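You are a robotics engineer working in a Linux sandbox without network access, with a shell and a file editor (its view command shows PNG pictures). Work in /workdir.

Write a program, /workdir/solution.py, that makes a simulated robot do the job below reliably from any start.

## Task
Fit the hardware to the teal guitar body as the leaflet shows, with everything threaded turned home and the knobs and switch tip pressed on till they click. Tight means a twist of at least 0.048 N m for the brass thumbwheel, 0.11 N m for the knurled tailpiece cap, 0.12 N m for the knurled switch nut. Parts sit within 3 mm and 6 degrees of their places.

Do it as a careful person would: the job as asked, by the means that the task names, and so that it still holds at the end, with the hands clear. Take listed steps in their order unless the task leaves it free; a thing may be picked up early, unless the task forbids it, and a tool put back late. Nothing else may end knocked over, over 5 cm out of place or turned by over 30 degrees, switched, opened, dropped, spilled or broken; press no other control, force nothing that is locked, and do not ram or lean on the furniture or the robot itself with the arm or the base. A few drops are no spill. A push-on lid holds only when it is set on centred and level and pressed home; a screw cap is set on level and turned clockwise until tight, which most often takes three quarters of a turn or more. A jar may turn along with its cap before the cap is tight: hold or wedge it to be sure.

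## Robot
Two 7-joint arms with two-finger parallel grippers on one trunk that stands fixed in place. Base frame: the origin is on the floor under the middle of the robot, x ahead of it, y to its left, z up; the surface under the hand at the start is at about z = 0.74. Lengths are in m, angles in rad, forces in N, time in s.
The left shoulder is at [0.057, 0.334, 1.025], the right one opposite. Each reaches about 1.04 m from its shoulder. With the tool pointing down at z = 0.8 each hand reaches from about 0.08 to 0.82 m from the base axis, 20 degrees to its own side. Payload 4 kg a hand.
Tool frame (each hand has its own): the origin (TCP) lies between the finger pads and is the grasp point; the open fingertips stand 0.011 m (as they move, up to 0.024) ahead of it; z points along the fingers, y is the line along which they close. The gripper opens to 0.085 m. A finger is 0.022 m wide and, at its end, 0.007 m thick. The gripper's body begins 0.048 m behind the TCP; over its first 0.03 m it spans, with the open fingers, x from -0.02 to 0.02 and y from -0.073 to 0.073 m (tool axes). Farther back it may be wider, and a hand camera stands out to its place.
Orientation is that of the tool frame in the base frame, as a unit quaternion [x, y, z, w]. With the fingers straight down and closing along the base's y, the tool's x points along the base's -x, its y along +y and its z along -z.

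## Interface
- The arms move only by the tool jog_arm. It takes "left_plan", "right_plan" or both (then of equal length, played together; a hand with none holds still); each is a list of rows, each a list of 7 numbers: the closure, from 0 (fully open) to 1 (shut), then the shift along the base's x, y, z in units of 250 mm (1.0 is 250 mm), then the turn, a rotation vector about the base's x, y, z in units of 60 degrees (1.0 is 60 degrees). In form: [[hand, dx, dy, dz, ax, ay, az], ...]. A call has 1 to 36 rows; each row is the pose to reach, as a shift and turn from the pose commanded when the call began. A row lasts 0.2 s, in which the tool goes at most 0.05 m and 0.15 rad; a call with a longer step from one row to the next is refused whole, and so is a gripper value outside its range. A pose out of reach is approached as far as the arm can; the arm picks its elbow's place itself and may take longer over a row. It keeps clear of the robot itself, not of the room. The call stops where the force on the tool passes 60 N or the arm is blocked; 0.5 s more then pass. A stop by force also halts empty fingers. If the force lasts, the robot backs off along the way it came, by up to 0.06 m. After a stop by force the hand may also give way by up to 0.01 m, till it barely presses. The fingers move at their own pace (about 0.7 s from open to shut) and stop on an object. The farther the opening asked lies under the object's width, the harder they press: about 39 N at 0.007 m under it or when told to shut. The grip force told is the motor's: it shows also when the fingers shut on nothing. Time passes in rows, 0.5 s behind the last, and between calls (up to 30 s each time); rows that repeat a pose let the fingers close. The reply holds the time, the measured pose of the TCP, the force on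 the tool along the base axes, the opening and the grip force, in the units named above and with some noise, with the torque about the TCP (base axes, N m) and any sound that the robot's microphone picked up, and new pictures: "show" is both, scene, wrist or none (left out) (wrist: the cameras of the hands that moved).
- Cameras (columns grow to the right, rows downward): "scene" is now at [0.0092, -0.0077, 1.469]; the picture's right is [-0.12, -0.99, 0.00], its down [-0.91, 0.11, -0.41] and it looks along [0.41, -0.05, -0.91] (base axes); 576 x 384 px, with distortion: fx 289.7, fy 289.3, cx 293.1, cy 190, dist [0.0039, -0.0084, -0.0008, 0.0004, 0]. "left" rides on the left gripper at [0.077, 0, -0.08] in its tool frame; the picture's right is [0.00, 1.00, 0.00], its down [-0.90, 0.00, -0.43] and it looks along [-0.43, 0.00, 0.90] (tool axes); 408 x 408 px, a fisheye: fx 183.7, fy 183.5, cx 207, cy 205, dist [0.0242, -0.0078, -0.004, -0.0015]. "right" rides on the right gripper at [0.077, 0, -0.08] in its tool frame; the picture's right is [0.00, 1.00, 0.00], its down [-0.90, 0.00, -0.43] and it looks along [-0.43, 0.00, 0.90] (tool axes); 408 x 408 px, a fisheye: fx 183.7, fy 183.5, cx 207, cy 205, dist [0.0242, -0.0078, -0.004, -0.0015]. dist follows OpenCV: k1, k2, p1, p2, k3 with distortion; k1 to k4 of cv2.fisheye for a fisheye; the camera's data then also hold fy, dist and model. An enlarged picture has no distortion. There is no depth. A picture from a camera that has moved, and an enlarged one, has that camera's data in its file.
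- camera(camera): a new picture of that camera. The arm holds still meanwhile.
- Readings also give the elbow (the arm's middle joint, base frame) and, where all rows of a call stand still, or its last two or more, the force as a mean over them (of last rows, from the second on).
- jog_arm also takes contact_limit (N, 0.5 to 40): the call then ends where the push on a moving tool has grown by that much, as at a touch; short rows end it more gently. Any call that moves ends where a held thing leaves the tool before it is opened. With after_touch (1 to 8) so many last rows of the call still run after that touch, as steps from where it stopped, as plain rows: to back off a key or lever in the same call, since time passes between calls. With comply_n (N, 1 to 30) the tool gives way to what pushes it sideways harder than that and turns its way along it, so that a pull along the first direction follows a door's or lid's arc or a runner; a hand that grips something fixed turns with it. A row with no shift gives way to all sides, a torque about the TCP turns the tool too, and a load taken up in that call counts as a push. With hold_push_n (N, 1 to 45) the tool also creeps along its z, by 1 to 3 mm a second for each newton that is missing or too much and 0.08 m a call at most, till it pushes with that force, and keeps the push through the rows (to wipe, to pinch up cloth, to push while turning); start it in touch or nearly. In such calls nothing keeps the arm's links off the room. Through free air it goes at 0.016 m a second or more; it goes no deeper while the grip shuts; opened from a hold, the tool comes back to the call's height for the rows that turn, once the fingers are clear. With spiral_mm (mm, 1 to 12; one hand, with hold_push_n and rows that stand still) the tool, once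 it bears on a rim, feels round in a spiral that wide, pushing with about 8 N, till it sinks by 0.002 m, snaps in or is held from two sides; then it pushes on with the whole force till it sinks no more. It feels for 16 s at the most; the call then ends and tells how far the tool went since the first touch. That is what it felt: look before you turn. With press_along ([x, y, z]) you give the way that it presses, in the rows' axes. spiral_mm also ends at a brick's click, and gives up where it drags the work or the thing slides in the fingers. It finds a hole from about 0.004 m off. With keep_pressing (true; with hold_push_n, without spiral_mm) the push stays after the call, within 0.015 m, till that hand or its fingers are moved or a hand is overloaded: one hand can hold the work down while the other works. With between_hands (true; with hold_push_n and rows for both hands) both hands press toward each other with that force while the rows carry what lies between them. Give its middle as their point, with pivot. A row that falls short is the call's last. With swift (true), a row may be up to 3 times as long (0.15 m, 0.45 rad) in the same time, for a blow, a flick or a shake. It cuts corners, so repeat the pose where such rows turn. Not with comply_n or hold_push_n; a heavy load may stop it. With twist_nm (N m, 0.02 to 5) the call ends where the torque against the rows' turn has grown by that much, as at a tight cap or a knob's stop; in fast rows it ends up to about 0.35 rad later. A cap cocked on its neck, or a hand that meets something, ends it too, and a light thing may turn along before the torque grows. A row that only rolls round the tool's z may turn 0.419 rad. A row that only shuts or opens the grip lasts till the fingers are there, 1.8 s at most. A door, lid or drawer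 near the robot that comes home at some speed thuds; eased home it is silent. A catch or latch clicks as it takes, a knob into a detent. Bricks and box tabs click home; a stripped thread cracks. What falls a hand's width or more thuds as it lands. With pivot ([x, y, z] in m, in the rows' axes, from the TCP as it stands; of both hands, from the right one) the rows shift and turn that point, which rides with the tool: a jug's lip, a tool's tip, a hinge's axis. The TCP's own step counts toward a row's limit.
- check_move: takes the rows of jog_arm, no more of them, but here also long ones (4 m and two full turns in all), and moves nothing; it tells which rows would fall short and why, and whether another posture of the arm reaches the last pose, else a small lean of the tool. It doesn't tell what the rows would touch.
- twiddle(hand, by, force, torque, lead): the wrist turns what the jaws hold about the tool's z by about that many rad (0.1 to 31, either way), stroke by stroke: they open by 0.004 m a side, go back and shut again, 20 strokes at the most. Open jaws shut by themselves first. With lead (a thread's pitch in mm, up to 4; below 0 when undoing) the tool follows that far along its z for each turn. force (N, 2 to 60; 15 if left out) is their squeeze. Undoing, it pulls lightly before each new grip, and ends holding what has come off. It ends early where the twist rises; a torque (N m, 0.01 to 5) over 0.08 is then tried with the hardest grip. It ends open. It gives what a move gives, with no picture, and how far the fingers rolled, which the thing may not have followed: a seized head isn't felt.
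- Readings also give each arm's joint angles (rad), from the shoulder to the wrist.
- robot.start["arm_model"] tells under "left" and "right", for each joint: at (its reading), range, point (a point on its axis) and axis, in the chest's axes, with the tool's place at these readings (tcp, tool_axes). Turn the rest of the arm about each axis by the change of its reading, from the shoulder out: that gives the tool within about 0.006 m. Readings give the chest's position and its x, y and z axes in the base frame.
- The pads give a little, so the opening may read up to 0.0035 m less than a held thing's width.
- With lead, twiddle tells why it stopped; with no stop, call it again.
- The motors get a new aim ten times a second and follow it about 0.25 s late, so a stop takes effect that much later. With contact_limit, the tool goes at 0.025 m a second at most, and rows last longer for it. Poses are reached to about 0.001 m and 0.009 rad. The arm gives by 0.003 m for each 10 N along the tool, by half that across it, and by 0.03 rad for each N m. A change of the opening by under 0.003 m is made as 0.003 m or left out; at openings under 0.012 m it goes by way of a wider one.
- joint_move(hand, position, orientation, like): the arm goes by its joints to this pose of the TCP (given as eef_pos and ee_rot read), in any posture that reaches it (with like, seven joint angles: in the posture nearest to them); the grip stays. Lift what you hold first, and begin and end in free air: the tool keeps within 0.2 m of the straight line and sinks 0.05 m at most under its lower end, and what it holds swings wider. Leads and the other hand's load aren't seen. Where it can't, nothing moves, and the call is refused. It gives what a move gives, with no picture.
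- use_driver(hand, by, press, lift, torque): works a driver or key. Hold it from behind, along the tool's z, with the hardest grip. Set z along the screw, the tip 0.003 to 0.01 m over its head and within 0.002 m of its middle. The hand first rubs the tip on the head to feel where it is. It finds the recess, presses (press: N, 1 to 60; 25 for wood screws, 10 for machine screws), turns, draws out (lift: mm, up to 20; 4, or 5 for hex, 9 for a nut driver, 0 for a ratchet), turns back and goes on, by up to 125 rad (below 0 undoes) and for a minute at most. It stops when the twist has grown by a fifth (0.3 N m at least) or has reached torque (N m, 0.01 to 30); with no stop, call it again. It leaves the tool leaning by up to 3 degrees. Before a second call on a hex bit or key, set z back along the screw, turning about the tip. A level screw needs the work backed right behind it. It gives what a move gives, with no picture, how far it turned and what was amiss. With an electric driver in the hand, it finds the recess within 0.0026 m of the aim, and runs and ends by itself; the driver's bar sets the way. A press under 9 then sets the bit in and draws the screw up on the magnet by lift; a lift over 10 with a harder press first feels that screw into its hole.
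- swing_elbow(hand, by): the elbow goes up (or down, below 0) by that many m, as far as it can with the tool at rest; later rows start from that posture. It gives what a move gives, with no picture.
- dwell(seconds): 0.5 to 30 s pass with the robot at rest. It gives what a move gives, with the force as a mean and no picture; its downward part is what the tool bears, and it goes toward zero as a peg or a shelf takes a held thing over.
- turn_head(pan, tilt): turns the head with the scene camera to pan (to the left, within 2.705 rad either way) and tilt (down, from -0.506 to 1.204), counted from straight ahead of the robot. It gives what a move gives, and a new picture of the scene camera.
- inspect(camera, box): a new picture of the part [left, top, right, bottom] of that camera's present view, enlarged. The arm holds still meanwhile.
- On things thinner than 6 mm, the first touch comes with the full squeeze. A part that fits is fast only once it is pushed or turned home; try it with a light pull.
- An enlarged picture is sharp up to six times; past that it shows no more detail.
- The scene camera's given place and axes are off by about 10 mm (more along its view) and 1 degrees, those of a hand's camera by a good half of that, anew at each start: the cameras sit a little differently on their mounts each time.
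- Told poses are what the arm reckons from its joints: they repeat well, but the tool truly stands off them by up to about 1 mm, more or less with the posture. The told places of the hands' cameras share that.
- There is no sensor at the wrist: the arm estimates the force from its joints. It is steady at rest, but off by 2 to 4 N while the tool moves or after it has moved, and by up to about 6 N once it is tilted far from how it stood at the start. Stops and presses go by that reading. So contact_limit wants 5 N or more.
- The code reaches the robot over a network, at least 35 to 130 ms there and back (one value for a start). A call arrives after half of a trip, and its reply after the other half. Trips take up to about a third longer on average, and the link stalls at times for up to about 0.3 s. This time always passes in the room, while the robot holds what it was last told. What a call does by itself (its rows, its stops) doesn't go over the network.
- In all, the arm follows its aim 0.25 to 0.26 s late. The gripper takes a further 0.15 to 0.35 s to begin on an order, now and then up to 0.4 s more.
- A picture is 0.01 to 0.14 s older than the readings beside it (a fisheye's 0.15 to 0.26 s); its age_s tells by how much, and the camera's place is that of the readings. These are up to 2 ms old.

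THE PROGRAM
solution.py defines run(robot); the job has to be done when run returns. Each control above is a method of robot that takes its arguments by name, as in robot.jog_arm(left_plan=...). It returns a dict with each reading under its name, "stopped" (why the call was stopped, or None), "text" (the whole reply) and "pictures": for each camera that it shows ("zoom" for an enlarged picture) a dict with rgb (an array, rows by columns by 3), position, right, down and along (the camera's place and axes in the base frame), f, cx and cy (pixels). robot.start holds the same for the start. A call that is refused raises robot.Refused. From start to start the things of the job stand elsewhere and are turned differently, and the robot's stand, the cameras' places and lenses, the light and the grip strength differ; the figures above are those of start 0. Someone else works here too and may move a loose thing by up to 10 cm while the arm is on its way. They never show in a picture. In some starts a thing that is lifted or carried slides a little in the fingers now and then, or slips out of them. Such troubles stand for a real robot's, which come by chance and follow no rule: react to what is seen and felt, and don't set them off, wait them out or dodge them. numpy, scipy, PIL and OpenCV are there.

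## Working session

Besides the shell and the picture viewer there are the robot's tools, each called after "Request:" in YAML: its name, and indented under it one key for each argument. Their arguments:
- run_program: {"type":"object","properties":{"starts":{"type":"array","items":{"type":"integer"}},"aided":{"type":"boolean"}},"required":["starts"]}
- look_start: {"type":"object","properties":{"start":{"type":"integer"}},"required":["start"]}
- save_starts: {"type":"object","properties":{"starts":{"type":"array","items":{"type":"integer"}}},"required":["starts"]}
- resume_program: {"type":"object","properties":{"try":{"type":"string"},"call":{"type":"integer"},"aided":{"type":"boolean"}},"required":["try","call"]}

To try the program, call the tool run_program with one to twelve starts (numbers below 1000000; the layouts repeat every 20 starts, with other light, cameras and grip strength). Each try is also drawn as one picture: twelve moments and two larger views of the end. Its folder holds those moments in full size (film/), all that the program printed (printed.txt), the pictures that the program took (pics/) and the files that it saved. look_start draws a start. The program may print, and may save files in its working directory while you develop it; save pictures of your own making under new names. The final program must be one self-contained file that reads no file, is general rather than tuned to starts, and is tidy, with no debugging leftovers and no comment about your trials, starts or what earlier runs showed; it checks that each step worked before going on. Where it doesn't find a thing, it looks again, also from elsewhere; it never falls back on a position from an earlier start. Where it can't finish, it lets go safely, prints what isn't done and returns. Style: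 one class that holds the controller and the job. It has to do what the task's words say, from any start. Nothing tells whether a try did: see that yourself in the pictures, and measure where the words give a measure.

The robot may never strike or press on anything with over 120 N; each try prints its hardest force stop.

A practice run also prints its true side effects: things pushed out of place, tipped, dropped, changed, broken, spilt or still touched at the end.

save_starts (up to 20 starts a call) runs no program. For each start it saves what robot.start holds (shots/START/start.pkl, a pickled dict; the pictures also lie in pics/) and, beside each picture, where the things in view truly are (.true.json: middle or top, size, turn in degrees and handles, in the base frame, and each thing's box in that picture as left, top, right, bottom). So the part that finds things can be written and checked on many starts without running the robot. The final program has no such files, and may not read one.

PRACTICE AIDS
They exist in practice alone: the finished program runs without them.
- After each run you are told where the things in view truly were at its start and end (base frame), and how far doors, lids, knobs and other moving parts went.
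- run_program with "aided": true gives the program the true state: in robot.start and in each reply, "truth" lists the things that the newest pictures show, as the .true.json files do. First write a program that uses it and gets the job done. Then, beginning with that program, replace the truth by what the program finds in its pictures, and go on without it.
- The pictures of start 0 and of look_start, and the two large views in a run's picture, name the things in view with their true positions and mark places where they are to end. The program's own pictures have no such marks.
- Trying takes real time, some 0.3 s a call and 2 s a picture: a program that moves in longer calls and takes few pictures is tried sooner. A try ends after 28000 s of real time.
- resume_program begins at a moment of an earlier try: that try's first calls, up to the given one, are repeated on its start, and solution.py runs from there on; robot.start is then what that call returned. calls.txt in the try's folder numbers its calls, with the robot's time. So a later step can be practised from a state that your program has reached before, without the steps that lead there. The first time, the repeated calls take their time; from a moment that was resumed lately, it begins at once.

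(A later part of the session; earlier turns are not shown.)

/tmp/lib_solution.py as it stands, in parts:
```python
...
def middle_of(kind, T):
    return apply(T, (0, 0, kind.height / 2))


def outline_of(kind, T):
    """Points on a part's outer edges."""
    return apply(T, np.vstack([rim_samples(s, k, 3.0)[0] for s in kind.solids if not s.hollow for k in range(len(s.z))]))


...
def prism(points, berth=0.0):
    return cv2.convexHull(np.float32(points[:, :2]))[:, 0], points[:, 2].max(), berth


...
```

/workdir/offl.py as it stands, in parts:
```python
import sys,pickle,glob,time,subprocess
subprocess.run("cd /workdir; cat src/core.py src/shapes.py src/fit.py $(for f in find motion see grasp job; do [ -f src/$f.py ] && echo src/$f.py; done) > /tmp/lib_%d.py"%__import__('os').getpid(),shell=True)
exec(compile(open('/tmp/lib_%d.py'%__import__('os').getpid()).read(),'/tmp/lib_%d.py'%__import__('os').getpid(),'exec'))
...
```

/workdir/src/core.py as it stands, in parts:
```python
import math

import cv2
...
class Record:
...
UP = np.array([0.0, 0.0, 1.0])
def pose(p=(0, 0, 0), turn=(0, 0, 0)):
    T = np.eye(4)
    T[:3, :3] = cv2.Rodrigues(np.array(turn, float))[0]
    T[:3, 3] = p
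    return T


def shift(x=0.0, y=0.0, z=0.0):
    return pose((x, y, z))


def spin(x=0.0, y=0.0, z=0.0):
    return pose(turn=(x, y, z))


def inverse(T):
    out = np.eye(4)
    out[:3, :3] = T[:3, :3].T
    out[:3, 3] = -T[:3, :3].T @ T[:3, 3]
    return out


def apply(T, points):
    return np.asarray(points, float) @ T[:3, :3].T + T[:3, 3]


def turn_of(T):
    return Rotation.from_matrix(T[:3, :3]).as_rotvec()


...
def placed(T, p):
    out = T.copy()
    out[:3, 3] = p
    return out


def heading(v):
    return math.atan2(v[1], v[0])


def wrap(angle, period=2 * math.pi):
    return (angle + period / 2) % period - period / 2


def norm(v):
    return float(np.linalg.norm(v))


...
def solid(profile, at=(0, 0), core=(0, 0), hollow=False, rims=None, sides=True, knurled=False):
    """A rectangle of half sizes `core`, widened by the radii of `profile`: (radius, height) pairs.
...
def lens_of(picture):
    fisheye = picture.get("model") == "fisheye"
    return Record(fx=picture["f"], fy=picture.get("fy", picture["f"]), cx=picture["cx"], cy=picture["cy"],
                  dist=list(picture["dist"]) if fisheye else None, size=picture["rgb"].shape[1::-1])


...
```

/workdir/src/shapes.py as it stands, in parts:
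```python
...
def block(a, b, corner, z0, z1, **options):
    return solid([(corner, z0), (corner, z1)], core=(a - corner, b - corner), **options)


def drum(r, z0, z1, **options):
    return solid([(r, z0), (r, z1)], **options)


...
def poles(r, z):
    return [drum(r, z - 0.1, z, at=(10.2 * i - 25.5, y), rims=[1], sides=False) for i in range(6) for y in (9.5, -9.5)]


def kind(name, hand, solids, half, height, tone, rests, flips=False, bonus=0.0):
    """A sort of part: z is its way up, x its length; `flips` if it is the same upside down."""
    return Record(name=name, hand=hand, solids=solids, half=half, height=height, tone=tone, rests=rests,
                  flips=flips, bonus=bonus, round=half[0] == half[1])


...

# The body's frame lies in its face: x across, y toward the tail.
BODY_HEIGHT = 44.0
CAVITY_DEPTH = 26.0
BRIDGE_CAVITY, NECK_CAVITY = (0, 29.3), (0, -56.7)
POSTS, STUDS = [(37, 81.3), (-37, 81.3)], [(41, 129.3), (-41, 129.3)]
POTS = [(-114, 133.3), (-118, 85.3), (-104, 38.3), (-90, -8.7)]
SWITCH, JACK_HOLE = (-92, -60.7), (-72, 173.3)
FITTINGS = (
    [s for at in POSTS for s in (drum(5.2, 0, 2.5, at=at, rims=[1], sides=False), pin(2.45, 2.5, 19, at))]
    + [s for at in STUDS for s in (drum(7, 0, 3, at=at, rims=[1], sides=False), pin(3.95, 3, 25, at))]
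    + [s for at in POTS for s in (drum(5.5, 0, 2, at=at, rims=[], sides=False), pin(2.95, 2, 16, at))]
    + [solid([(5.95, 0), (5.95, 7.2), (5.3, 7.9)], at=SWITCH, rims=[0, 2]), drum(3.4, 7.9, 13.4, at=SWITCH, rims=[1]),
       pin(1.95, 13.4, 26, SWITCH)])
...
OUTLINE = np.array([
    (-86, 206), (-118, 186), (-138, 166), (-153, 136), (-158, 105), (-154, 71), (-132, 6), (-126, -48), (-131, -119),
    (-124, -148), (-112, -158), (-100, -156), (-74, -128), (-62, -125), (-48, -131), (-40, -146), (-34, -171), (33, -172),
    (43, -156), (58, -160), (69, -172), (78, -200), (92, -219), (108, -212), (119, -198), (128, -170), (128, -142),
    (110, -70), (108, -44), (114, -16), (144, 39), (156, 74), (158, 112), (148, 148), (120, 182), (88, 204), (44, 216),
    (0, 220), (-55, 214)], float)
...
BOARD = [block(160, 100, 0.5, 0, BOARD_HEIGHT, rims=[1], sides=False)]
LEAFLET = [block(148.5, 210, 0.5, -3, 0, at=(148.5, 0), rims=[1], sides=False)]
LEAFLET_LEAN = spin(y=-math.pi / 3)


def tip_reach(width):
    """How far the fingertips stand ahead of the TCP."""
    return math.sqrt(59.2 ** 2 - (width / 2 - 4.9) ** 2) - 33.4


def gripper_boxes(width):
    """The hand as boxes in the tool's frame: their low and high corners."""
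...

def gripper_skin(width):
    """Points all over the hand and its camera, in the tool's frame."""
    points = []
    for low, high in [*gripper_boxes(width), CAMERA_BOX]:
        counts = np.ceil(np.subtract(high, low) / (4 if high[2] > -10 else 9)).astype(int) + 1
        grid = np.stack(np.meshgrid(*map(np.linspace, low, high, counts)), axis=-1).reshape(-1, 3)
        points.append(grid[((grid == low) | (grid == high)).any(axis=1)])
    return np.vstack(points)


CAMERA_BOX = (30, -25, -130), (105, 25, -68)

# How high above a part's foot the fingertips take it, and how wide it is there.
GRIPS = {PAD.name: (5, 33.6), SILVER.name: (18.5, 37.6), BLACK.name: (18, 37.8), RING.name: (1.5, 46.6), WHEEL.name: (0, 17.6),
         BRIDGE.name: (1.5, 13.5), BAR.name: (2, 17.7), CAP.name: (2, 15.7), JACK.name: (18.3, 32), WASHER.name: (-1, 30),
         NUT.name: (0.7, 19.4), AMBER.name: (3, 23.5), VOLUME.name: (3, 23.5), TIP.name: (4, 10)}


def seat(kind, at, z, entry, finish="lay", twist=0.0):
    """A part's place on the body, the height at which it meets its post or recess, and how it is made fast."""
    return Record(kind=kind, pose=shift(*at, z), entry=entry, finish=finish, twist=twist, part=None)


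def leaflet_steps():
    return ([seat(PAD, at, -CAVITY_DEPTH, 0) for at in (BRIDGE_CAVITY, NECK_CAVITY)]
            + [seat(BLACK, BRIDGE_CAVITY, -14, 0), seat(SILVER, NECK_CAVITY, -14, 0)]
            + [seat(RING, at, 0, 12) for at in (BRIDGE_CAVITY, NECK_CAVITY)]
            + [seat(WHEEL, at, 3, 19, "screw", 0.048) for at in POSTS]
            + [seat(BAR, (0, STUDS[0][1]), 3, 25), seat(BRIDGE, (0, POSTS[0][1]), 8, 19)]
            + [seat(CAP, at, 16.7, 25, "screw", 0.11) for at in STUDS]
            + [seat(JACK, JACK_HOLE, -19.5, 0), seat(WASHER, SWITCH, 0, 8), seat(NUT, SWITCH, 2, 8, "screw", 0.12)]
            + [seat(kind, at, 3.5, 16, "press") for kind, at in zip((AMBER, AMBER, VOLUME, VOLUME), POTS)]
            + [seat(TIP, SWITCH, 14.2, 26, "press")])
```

```bash
cd /workdir && mkdir -p old && cp -r src old/src_0915 && python3 - <<'E'
import re
s=open('src/shapes.py').read()
a=s.index('def kind('); b=s.index("# The body's frame")
new='''def kind(name, hand, solids, half, height, tone, wall, span, bite, rests=(0,), rights=30, flips=False, bonus=0.0):
    """A sort of part: z is its way up, x its length; `flips` if it is the same upside down.

    The pads take it by a `wall` (from and to which height), `span` apart and best `bite` deep. It `rests` at some
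    tilts, and let go at a tilt under `rights` it stands up. `bonus` favours it over plainer shapes in a search.
    """
    return Record(name=name, hand=hand, solids=solids, half=half, height=height, tone=tone, wall=wall, span=span, bite=bite,
                  rests=rests, rights=rights, flips=flips, bonus=bonus, round=half[0] == half[1])


TIPPED = 30
TONES = {"grey": ((0.28, 0.6), (0.85, 1.12), (0.75, 1.15)), "metal": ((0.22, 2), (0.75, 1.15), (0.42, 1.2)),
         "silver": ((0.45, 2), (0.75, 1.15), (0.42, 1.2)), "black": ((0, 0.27), (0.75, 1.2), (0.55, 1.3)),
         "cream": ((0.35, 2), (0.8, 1.08), (0.5, 0.92)), "brass": ((0.35, 2), (0.7, 1.05), (0.25, 0.8)),
         "amber": ((0.35, 2), (0.4, 0.78), (0, 0.27))}
PAD = kind("foam pad", "right", [block(32.9, 16.8, 0.5, 0, 11.8)], (33, 17), 12, "grey", (0, 11.8), 33.6, 6.8, rights=45, flips=True)
SILVER = kind("silver pickup", "right", [block(34.7, 18.8, 3, 0, 27.5)] + poles(2.45, 27.7),
              (35, 19), 28, "silver", (0, 27.5), 37.6, 9, rights=40, bonus=0.15)
BLACK = kind("black pickup", "right", [block(34.9, 18.9, 3, 0, 24.1)]
             + [block(34.9, 9.15, 9.15, 24.1, 27.3, at=(0, y), rims=[1]) for y in (9.5, -9.5)] + poles(2.35, 27.8),
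             (35, 19), 28, "black", (0, 24.1), 37.8, 6.1, rights=40, bonus=0.1)
RING = kind("pickup ring", "right", [block(43.8, 23.3, 3, 0, 8.9), block(35.7, 19.7, 2, 0, 8.9, hollow=True)],
            (44, 23.5), 9, "cream", (0, 8.9), 46.6, 7.4, rights=50, flips=True, bonus=0.15)
WHEEL = kind("thumbwheel", "left", [drum(8.8, 0, 5), drum(2.65, 0, 5, hollow=True)],
             (9, 9), 5, "brass", (0, 5), 17.6, 5.5, rights=45, flips=True)
BRIDGE = kind("saddle bridge", "left", [block(43.8, 6.75, 0.3, 0, 8.8)] + [drum(3.15, 0, 8.8, at=(x, 0), hollow=True) for x in (37, -37)],
              (44, 7), 10, "metal", (0, 8.8), 13.5, 7.3, (0, 90), rights=42)
BAR = kind("tailpiece", "left", [block(50.7, 8.85, 0.3, 0, 13.7)] + [drum(4.6, 0, 13.7, at=(x, 0), hollow=True) for x in (41, -41)],
           (51, 9), 14, "metal", (0, 13.7), 17.7, 11.7, (0, 90), rights=42, flips=True)
CAP = kind("tailpiece cap", "left", [drum(7.85, 0, 13.8, knurled=True), drum(4.1, 0, 10, hollow=True, rims=[0])],
           (8, 8), 14, "metal", (0, 13.8), 15.7, 11.8, (0, TIPPED, 90, 180))
JACK = kind("jack plate", "left", [solid([(8.1, 0), (9.6, 1.3), (9.6, 19.5)], rims=[1]),
                                   solid([(16, 19.5), (16, 20.3), (15, 21.6)], rims=[2]), drum(7.5, 21.6, 24.1),
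                                   drum(4.6, 24.1, 25.4, rims=[1]), drum(3.2, 10, 25.4, hollow=True, rims=[1])],
            (16, 16), 25.4, "metal", (19.5, 21), 32, 4, (0, 71), rights=12, bonus=0.15)
WASHER = kind("switch washer", "right", [drum(15, 0, 2), drum(6.4, 0, 2, hollow=True)],
              (15, 15), 2, "cream", (0, 2), 30, 4.5, rights=50, flips=True)
NUT = kind("switch nut", "right", [drum(9.7, 0, 6), drum(6.3, 0, 6, hollow=True)],
           (10, 10), 6, "metal", (0, 6), 19.4, 5.8, rights=45, flips=True)
KNOB = [solid([(11.3, 0), (11.9, 0.6), (11.55, 14), (10.2, 16.2)], rims=[0, 3]), drum(5.8, 16.2, 16.6, rims=[1], sides=False),
        drum(3.1, 0, 12, hollow=True, rims=[0])]
AMBER, VOLUME = (kind(tone + " knob", "left", KNOB, (11.8, 11.8), 16.6, tone, (0.6, 14), 23.5, 11, (0, TIPPED, 90, 180), 35, bonus=0.08)
                 for tone in ("amber", "black"))
TIP = kind("switch tip", "right", [solid([(3.8, 0), (5, 4.2), (5, 13.9), (3.8, 17.2)], rims=[0, 3]), drum(2.1, 0, 10, hollow=True, rims=[0])],
           (5, 5), 17.2, "cream", (4.2, 13.9), 10, 9.9, (0, 90, 180), rights=11)

'''
s=s[:a]+new+s[b:]
s=s.replace("LEAFLET = [block(148.5, 210, 0.5, -3, 0, at=(148.5, 0), rims=[1], sides=False)]","LEAFLET = [block(153, 211, 0.5, -3, 0, at=(153, 0), rims=[1], sides=False)]")
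s=s.replace("LEAFLET_LEAN = spin(y=-math.pi / 3)\n","LEAFLET_LEAN = spin(y=-math.pi / 3)\nRAG_HEIGHT = 130.0\nCAMERA_BOX = (30, -25, -130), (105, 25, -68)\n")
a=s.index('\n\n\n\ndef gripper_skin')
s=s[:a]+'''

def gripper_skin(width):
    """Points all over the hand and its camera, in the tool's frame."""
    points = []
    for low, high in [*gripper_boxes(width), CAMERA_BOX]:
        counts = np.ceil(np.subtract(high, low) / (4 if high[2] > -10 else 9)).astype(int) + 1
        grid = np.stack(np.meshgrid(*map(np.linspace, low, high, counts)), axis=-1).reshape(-1, 3)
        points.append(grid[((grid == low) | (grid == high)).any(axis=1)])
    return np.vstack(points)


def seat(kind, at, home, entry, rest=None, tips=None, twist=None):
    """A part's place on the body, with the heights of its foot: `home`, at the `entry`, and at `rest` when only laid on.

    One that doesn't get home by itself is pressed on, or turned with the fingertips at `tips` up to a `twist` (N m).
    """
    return Record(kind=kind, pose=shift(*at, home), entry=entry, rest=home if rest is None else rest, tips=tips, twist=twist,
                  pressed=rest is not None and twist is None, part=None, fast=False, done=False)


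def leaflet_steps():
    return ([seat(PAD, at, -CAVITY_DEPTH, 0) for at in (BRIDGE_CAVITY, NECK_CAVITY)]
            + [seat(BLACK, BRIDGE_CAVITY, -14, 0), seat(SILVER, NECK_CAVITY, -14, 0)]
            + [seat(RING, at, 0, 13) for at in (BRIDGE_CAVITY, NECK_CAVITY)]
            + [seat(WHEEL, at, 3, 19, 6.7, 2.5, 0.09) for at in POSTS]
            + [seat(BAR, (0, STUDS[0][1]), 3, 25), seat(BRIDGE, (0, POSTS[0][1]), 8, 19)]
            + [seat(CAP, at, 17.3, 25, 22.7, 19.5, 0.15) for at in STUDS]
            + [seat(JACK, JACK_HOLE, -19.5, 0), seat(WASHER, SWITCH, 0, 8), seat(NUT, SWITCH, 2, 8, 7.4, 3.8, 0.165)]
            + [seat(kind, at, 3.2, 16, 4.3) for kind, at in zip((AMBER, AMBER, VOLUME, VOLUME), POTS)]
            + [seat(TIP, SWITCH, 14.2, 26, 21.5)])
'''
open('src/shapes.py','w').write(s)
E
cat > src/motion.py <<'E'


# ---------------------------------------------------------------- the arms and their holds

HANDS = ("left", "right")
SIDE = {"left": 1, "right": -1}
SHOULDER = {"left": np.array([57.0, 334.0, 1025.0]), "right": np.array([57.0, -334.0, 1025.0])}
UPPER_ARM, FOREARM, WRIST = 421.0, 314.0, 309.0
DOWN = spin(x=math.pi)
FULL_OPEN = 85.0
CAMERA_MOUNT = shift(77, 0, -80) @ spin(y=-0.4451) @ spin(z=math.pi / 2)


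def upright(p, yaw=0.0, lean=0.0):
    """The tool pointing down at p, its camera toward `yaw`; a lean above 0 brings the camera lower."""
    return placed(spin(z=yaw) @ spin(y=lean) @ DOWN, p)


def split_yaw(T):
    """A tool's yaw, and the turn that then tips it from straight down."""
    q = Rotation.from_matrix((T @ DOWN)[:3, :3]).as_quat()
    yaw = wrap(2 * math.atan2(q[2], q[3]))
    return yaw, turn_of(spin(z=-yaw) @ T @ DOWN)


def easy_yaw(hand, p):
    """The yaw that leaves the wrist's last joint in the middle of its range."""
    return heading(p - SHOULDER[hand]) - 0.3 * SIDE[hand]


def to_wrist(hand, T):
    return T[:3, 3] - WRIST * T[:3, 2] - SHOULDER[hand]


def within_reach(hand, T, stretch):
    """T, drawn in toward the shoulder till the arm is stretched no farther than that."""
    reach = to_wrist(hand, T)
    level = math.sqrt(max(stretch ** 2 - reach[2] ** 2, 0))
    return shift(*(reach[:2] * min(level / norm(reach[:2]) - 1, 0))) @ T


def strain(hand, T):
    """How awkward a pose of the tool is for the arm."""
    reach = to_wrist(hand, T)
    stretch = norm(reach)
    if not 260 < stretch < 726:
        return math.inf
    out = reach / stretch
    over = UP - out * out[2]
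    cos = (stretch ** 2 + FOREARM ** 2 - UPPER_ARM ** 2) / (2 * stretch * FOREARM)
    forearm = (cos * out - math.sqrt(1 - cos ** 2) * over / norm(over)) @ T[:3, :3]
    bend, wound = math.acos(np.clip(forearm[2], -1, 1)), abs(wrap(heading(forearm) + 0.3 * SIDE[hand]))
    return (0.3 * max(stretch - 700, 0) + 0.05 * max(340 - stretch, 0) + 0.3 * wound + 8 * max(wound - 2.2, 0)
            + 12 * max(0.5 - bend, bend - 1.8, 0))


def righted(kind, T, up=UP):
    """The pose of a part that is the same upside down, taken with its top toward `up`."""
    return T @ shift(z=kind.height) @ spin(x=math.pi) if kind.flips and T[:3, 2] @ up < 0 else T


def landing(kind, in_hand, width):
    """How best to lean a hand that sets a part down: the way up in the tool's frame, the tilt left, and a cost."""
    axis = in_hand[:3, 2]
    slant, way = math.acos(np.clip(-axis[2], -1, 1)), heading(axis)
    leans = np.linspace(0, min(slant, np.interp(math.cos(way), (-0.9, -0.3, 0.3, 0.9), (0.52, 0.95, 0.95, 1.19))), 18)
    ups = np.c_[np.sin(leans) * math.cos(way), np.sin(leans) * math.sin(way), -np.cos(leans)]
    corners = gripper_boxes(width + 3)[:, list(np.ndindex(2, 2, 2)), np.arange(3)].reshape(-1, 3)
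    falls = np.maximum((outline_of(kind, in_hand) @ ups.T).min(axis=0) - (corners @ ups.T).min(axis=0) + 0.5, 0)
    tilts = np.degrees(slant - leans)
    costs = np.where(tilts <= kind.rights, 3 * tilts / kind.rights, 14 + np.abs(tilts - 90) / 8) + 1.5 * leans + 1.2 * falls
    best = costs.argmin()
    return Record(up=ups[best], tilt=tilts[best], fall=falls[best], cost=costs[best])


def faces_of(kind):
    """The pairs of walls that the pads can take: the turn that faces them, their span, half sizes and middle height."""
    (a, b), rise, middle = kind.half, (kind.wall[1] - kind.wall[0]) / 2, sum(kind.wall) / 2
    if kind.round:
        return [(spin(z=t), kind.span, (0, rise), middle) for t in np.arange(24) * math.pi / 12]
    faces = [(spin(z=t), kind.span, (a, rise), middle) for t in (0, math.pi)]
    faces += [(spin(x=t), kind.height - 0.3, (a, b), kind.height / 2) for t in (math.pi / 2, -math.pi / 2)]
    return faces + [(spin(z=t), 2 * a - 0.4, (b, rise), middle) for t in (math.pi / 2, -math.pi / 2) if a < 36]


def grasps_of(kind, T):
    """The ways to take a part from above, with their costs; a `direct` one lets it go straight to its place."""
    grasps = []
    for (face, span, halves, middle), quarter, pitch in itertools.product(faces_of(kind), range(4), (0, 12, -12, 24, -24, 36, -36)):
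        base, lean = shift(z=middle) @ face @ spin(y=quarter * math.pi / 2), spin(y=math.radians(pitch))
        finger = lean @ shift(z=tip_reach(span)) @ DOWN
        across, deep = halves[::-1] if quarter % 2 else halves
        rise = (T @ base @ finger)[2, :3]
        if rise[2] > -0.75 or (quarter and abs(rise[1]) > (0.15 if kind.round else 0.5)):
            continue
        direct, best = base[2, 2] > 0.9 and abs(pitch) <= 24, kind.bite if base[2, 2] > 0.9 else 8
        cost = 12 * abs(rise[1]) * kind.round + 2 * max(-rise[0], 0) + abs(pitch) / (5 if direct else 24) + 2.5 * (span > 60)
        for along in (x for x in (0, 4, -4, 7, -7, 16, -16) if abs(x) <= across + 7):
            for bite in [best] + [b for b in (9, 7, 5, 4, 3, 2.2, 1.6) if b < best - 0.5]:
                hold = base @ shift(along, 0, deep - bite) @ finger
                price = cost + abs(along) / 8 + 0.5 * max(abs(along) - across, 0) + 0.3 * (best - bite) + 8 / bite - 8 / best
                price += 0 if direct else 10 + landing(kind, inverse(hold), span).cost
                grasps += [Record(tool=T @ hold, widths=(span + 2 * gap, span), direct=direct, cost=price + more)
                           for gap, more in ((5, 0), (2.2, 1.5))]
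    return grasps


def between_pads(kind, T):
    """A part's pose in the tool's frame once the pads have squared and centred it."""
    middle, axes = middle_of(kind, T) * (1, 0, 1), T[:3, :3]
    if kind.round:
        turn = np.cross(axes[:, 2], axes[:, 2] * (1, 0, 1))
    else:
        face = axes[:, np.abs(axes[1]).argmax()]
        turn = np.cross(face, (0, np.sign(face[1]), 0))
    return placed(pose(turn=turn) @ T, middle) @ shift(z=-kind.height / 2)


class Setback(Exception):
    """A step didn't come out as it should."""


class GuitarJob:
    """Drives the robot and does the job."""

    def __init__(self, robot):
        self.robot, self.state = robot, robot.start
        self.fisheye = {h: lens_of(robot.start["pictures"][h]) for h in HANDS}
        self.correction = {h: np.eye(4) for h in HANDS}
        self.bias = {h: np.zeros(3) for h in HANDS}
        self.aim = {h: self.tool(h) for h in HANDS}
        self.closure, self.held = dict.fromkeys(HANDS, 0.0), dict.fromkeys(HANDS)
        self.moved_at, self.clicks, self.working = -1.0, 0, set(HANDS)
        self.table = 740.0
        self.body = shift(470, 40, self.table + BODY_HEIGHT)
        self.boards, self.fixtures, self.mirages = {}, [], []
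        self.seats = leaflet_steps()
        self.parts = [Record(kind=seat.kind, pose=None, last_seen=None, in_hand=None, misses=0) for seat in self.seats]

    # ------------------------------------------------------------ moving

    def call(self, name, **arguments):
        try:
            return getattr(self.robot, name)(**arguments)
        except self.robot.Refused as refusal:
            raise Setback(f"the robot refused a call: {refusal}") from refusal

    def act(self, name, **arguments):
        self.state = self.call(name, **arguments)
        self.moved_at = self.state["time"]
        self.clicks += any(line.startswith("heard") and "snap" in line for line in self.state["text"].splitlines())
        self.note_reply(name)
        return self.state["stopped"]

    def rest(self, seconds=0.5):
        self.state = self.call("dwell", seconds=seconds)

    def tool(self, hand):
        T = shift(*(1000 * np.array(self.state[hand + "_eef_pos"]) + self.bias[hand]))
        T[:3, :3] = Rotation.from_quat(self.state[hand + "_ee_rot"]).as_matrix()
        return T

    def width(self, hand):
        return 1000 * self.state[hand + "_width"]

    def jog(self, hand, poses, closures=None, **options):
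        """Plays poses as rows, which count from the pose last aimed at. Tells why it was stopped, if it was."""
        start = self.aim[hand]
        rows = [[closure, *((T[:3, 3] - start[:3, 3]) / 250), *(turn_of(T @ inverse(start)) * 3 / math.pi)]
                for T, closure in zip(poses, closures or [self.closure[hand]] * len(poses))]
        stopped = self.act("jog_arm", **{hand + "_plan": rows}, **options)
        self.aim[hand] = self.tool(hand) if stopped else poses[-1]
        return stopped

    def feel(self, hand, goal, step=2.5):
        """Goes straight toward a pose, slowly, till something pushes back. Tells how far short the tool stays."""
        start = self.aim[hand]
        way = goal[:3, 3] - start[:3, 3]
        count = min(max(math.ceil(norm(way) / step), math.ceil(norm(turn_of(goal @ inverse(start))) / 0.03), 1), 36)
        stopped = self.jog(hand, [between(start, goal, (i + 1) / count) for i in range(count)], contact_limit=6.0)
        short = float((goal[:3, 3] - self.tool(hand)[:3, 3]) @ way / max(norm(way), 1e-6))
        if stopped and "row's line" in stopped:
            self.aim[hand] = between(goal, start, short / max(norm(way), 1e-6))
        return short

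    def path(self, hand, goals, pace):
        """Eased rows through the goals, turning the way round that keeps the wrist off its stops."""
        here = self.aim[hand]
        yaw, tip = split_yaw(here)
        wound = easy_yaw(hand, here[:3, 3]) - SIDE[hand] * self.state[hand + "_joint angles"][6]
        knots = [np.r_[here[:3, 3], wound + wrap(yaw - wound), tip]]
        for T in goals:
            yaw, tip = split_yaw(T)
            centre = knots[-1][3] if abs(wrap(yaw - knots[-1][3])) < 0.15 else easy_yaw(hand, T[:3, 3])
            knots.append(np.r_[T[:3, 3], centre + wrap(yaw - centre), tip])
        knots = np.array(knots)
        steps = np.diff(knots, axis=0)
        turns = np.abs(steps[:, 3]) + np.linalg.norm(steps[:, 4:], axis=1)
        marks = np.r_[0, np.cumsum(np.maximum(np.linalg.norm(steps[:, :3], axis=1) / (47 * pace), turns / 0.14) + 1e-6)]
        count = math.ceil(marks[-1] + 0.9) if marks[-1] > 0.3 else 1
        speeds = np.minimum(1, 0.55 * np.minimum(np.arange(count) + 1, count - np.arange(count)))
        along = np.cumsum(speeds) / speeds.sum() * marks[-1]
        rows = np.column_stack([np.interp(along, marks, column) for column in knots.T])
        return [placed(spin(z=row[3]) @ pose(turn=row[4:]) @ DOWN, row[:3]) for row in rows]

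    def move(self, hand, *goals, pace=1.0):
        """Goes through free air."""
        poses = self.path(hand, goals, pace)
        while poses:
            count = next((i for i, T in enumerate(poses[:36]) if norm(turn_of(T @ inverse(self.aim[hand]))) > 2.8), 36)
            stopped = self.jog(hand, poses[:count])
            if stopped:
                raise Setback(f"the {hand} arm was stopped: {stopped}")
            poses = poses[count:]
        miss = self.tool(hand) @ inverse(self.aim[hand])
        off = norm(self.tool(hand)[:3, 3] - self.aim[hand][:3, 3]) + 100 * norm(turn_of(miss))
        self.aim[hand] = between(self.aim[hand], self.tool(hand), 0.5 if off < 5 else 1)
        if off > 15:
            raise Setback(f"the {hand} arm fell {off:.0f} mm short")

    def open_to(self, hand, width):
        """Sets the opening that the fingers take with the next move."""
        self.closure[hand] = float(np.clip(1 - width / FULL_OPEN, 0, 1))

    def grip(self, hand, width):
        self.open_to(hand, width)
        self.jog(hand, [self.aim[hand]])

    def holding(self, hand):
        part = self.held[hand]
        return part is not None and abs(self.width(hand) - part.span) < 5 and self.state[hand + "_grasp_force"] > 3

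    # ------------------------------------------------------------ keeping clear

    def prisms(self, skip):
        """What stands on the bench: outlines, their heights, and the extra berth that each is given."""
        found = [prism(outline_of_solids(BOARD, T)) for T in self.boards.values()] + self.fixtures
        found.append((apply(self.body, np.c_[OUTLINE, 0 * OUTLINE[:, 0]])[:, :2], self.body[2, 3], 3.0))
        found += [prism(outline_of_solids([s], self.body), 1.5) for s in FITTINGS]
        return found + [prism(outline_of(p.kind, p.pose)) for p in self.parts if p.pose is not None and p is not skip]

    def headroom(self, clouds, margins, skip=None):
        """For each margin, how high each cloud of points stands over whatever is on the bench within it."""
        spots = np.vstack(clouds)[:, :2]
        low, prisms, rooms = spots.min(axis=0), sorted(self.prisms(skip), key=lambda entry: entry[1]), []
        cells = [tuple(np.round(cloud[:, :2] - low).astype(int).T) for cloud in clouds]
        for margin in margins:
            relief = np.full(np.ceil(spots.max(axis=0) - low).astype(int) + 1, self.table, np.float32)
            for outline, top, berth in prisms:
                corners = [np.int32((outline - low)[:, ::-1] * 8)]
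                cv2.fillPoly(relief, corners, float(top), shift=3)
                cv2.polylines(relief, corners, True, float(top), max(int(2 * (margin + berth)), 1), shift=3)
            rooms.append([(cloud[:, 2] - relief[cell]).min() for cloud, cell in zip(clouds, cells)])
        return np.array(rooms)

    def bulk(self, hand):
        """Points on a hand and on what it holds, in the tool's frame."""
        held = self.held[hand]
        if held is None:
            return gripper_skin(FULL_OPEN * (1 - self.closure[hand]))
        return np.vstack([gripper_skin(held.span), outline_of(held.kind, held.in_hand)])

    def raised(self, hand, T, room, margin=8.0):
        """T, or as far above it as gives the hand and its load that much room below."""
        return shift(z=max(room - self.headroom([apply(T, self.bulk(hand))], [margin]).min(), 0)) @ T

    def travel(self, hand, goal):
        """Goes up, across and down to a pose, over all that stands on the way."""
        here, bulk = self.aim[hand], self.bulk(hand)
        floor = max(here[2, 3], goal[2, 3])
        ends = [placed(T, (*T[:2, 3], floor)) for T in (here, goal)]
        clouds = [apply(T, bulk[::3]) for T in ends + self.path(hand, ends, 0.4)[::2] if abs(T[2, 3] - floor) < 1]
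        far = norm(goal[:2, 3] - here[:2, 3]) > 130 or norm(turn_of(goal @ inverse(here))) > 0.2
        rise = max((25 if far else 10) - self.headroom(clouds, [20 if far else 6]).min(), 0)
        self.move(hand, *(within_reach(hand, shift(z=rise) @ T, 730) for T in ends), goal)

    def back_off(self, hand, distance=25.0):
        """Draws the hand back along its fingers, even if it has to be started twice."""
        goal = within_reach(hand, self.aim[hand] @ shift(z=-distance), 730)
        if self.jog(hand, self.path(hand, [goal], 0.25)):
            self.move(hand, goal, pace=0.25)

    def choose(self, hand, options, skip=None):
        """The cheapest of some poses of the tool in which the hand fits among the things, open as wide as each says."""
        for option in options:
            option.cost += strain(hand, option.tool)
        options, best = sorted(options, key=lambda option: option.cost), Record(cost=math.inf)
        skins = {widths: np.vstack([gripper_skin(w) for w in widths]) for widths in {option.widths for option in options}}
        while options and options[0].cost < best.cost:
            some, options = options[:80], options[80:]
            rooms = self.headroom([apply(option.tool, skins[option.widths]) for option in some], (0.5, 1.5, 3, 6), skip)
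            cramp = np.array([[6], [3], [1], [0]]) + np.where(rooms > -1.2, 3 * np.maximum(-rooms, 0), np.inf)
            for option, cost in zip(some, cramp.min(axis=0)):
                option.cost += cost
            best = min([best] + some, key=lambda option: option.cost)
        return best if best.cost < math.inf else None

    def park(self, hand):
        self.travel(hand, upright((380, self.body[1, 3] * 0.5 + SIDE[hand] * 440, self.table + 280)))
        self.working.discard(hand)

    def take_turn(self, hand):
        """Gets the other hand out of the way."""
        for other in self.working - {hand}:
            self.park(other)
        self.working.add(hand)
E
python3 - <<'E'
s=open('/workdir/src/core.py').read()
s=s.replace("import math\n","import itertools\nimport math\n")
s=s.replace('''def heading(v):''','''def between(A, B, share):
    return placed(pose(turn=share * turn_of(B @ inverse(A))) @ A, A[:3, 3] + share * (B[:3, 3] - A[:3, 3]))


def heading(v):''')
open('/workdir/src/core.py','w').write(s)
E
grep -n "pad" runs/014_start0/log.txt | head; grep -A4 "===== foam" runs/014_start0/log.txt | cut -c1-200; grep gripped runs/014_start*/log.txt | cut -c1-80
```

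```text
runs/014_start0/log.txt:[27s 39r] gripped 31.90 38.30 [-0.2 -0.1  0.   0.   0.  
runs/014_start0/log.txt:[71s 132r] gripped 30.00 38.40 [ 0.    0.   -0.3  -0.11 
runs/014_start0/log.txt:[110s 208r] gripped 18.50 38.60 [-0.2  0.5 -0.1  0.   0.
runs/014_start0/log.txt:[260s 506r] gripped 9.10 26.20 [-0.95  1.09  0.01  0.   
runs/014_start1/log.txt:[27s 37r] gripped 30.40 3.00 [ 0.1   0.1  -0.3  -0.08  0
runs/014_start1/log.txt:[65s 125r] gripped 38.10 43.00 [ 0.    0.5  -0.2   0.16 
runs/014_start1/log.txt:[105s 205r] gripped 46.90 42.80 [ 0.06 -0.08 -0.    0.46
runs/014_start1/log.txt:[148s 274r] gripped 18.00 34.70 [ 0.53 -0.06 -0.2   0.  
runs/014_start1/log.txt:[315s 609r] gripped 18.00 31.00 [ 0.25  0.99 -0.1   0.  
runs/014_start16/log.txt:[26s 37r] gripped 23.70 24.40 [-0.03  0.1   0.    0.57 
runs/014_start16/log.txt:[71s 142r] gripped 23.30 24.30 [ 0.22 -0.46 -0.3   0.05
runs/014_start16/log.txt:[114s 234r] gripped 17.80 22.50 [0. 0. 0. 0. 0. 0.] [ 0
runs/014_start16/log.txt:[275s 554r] gripped 14.10 24.40 [-0.5   1.14 -1.11 -0.1
```

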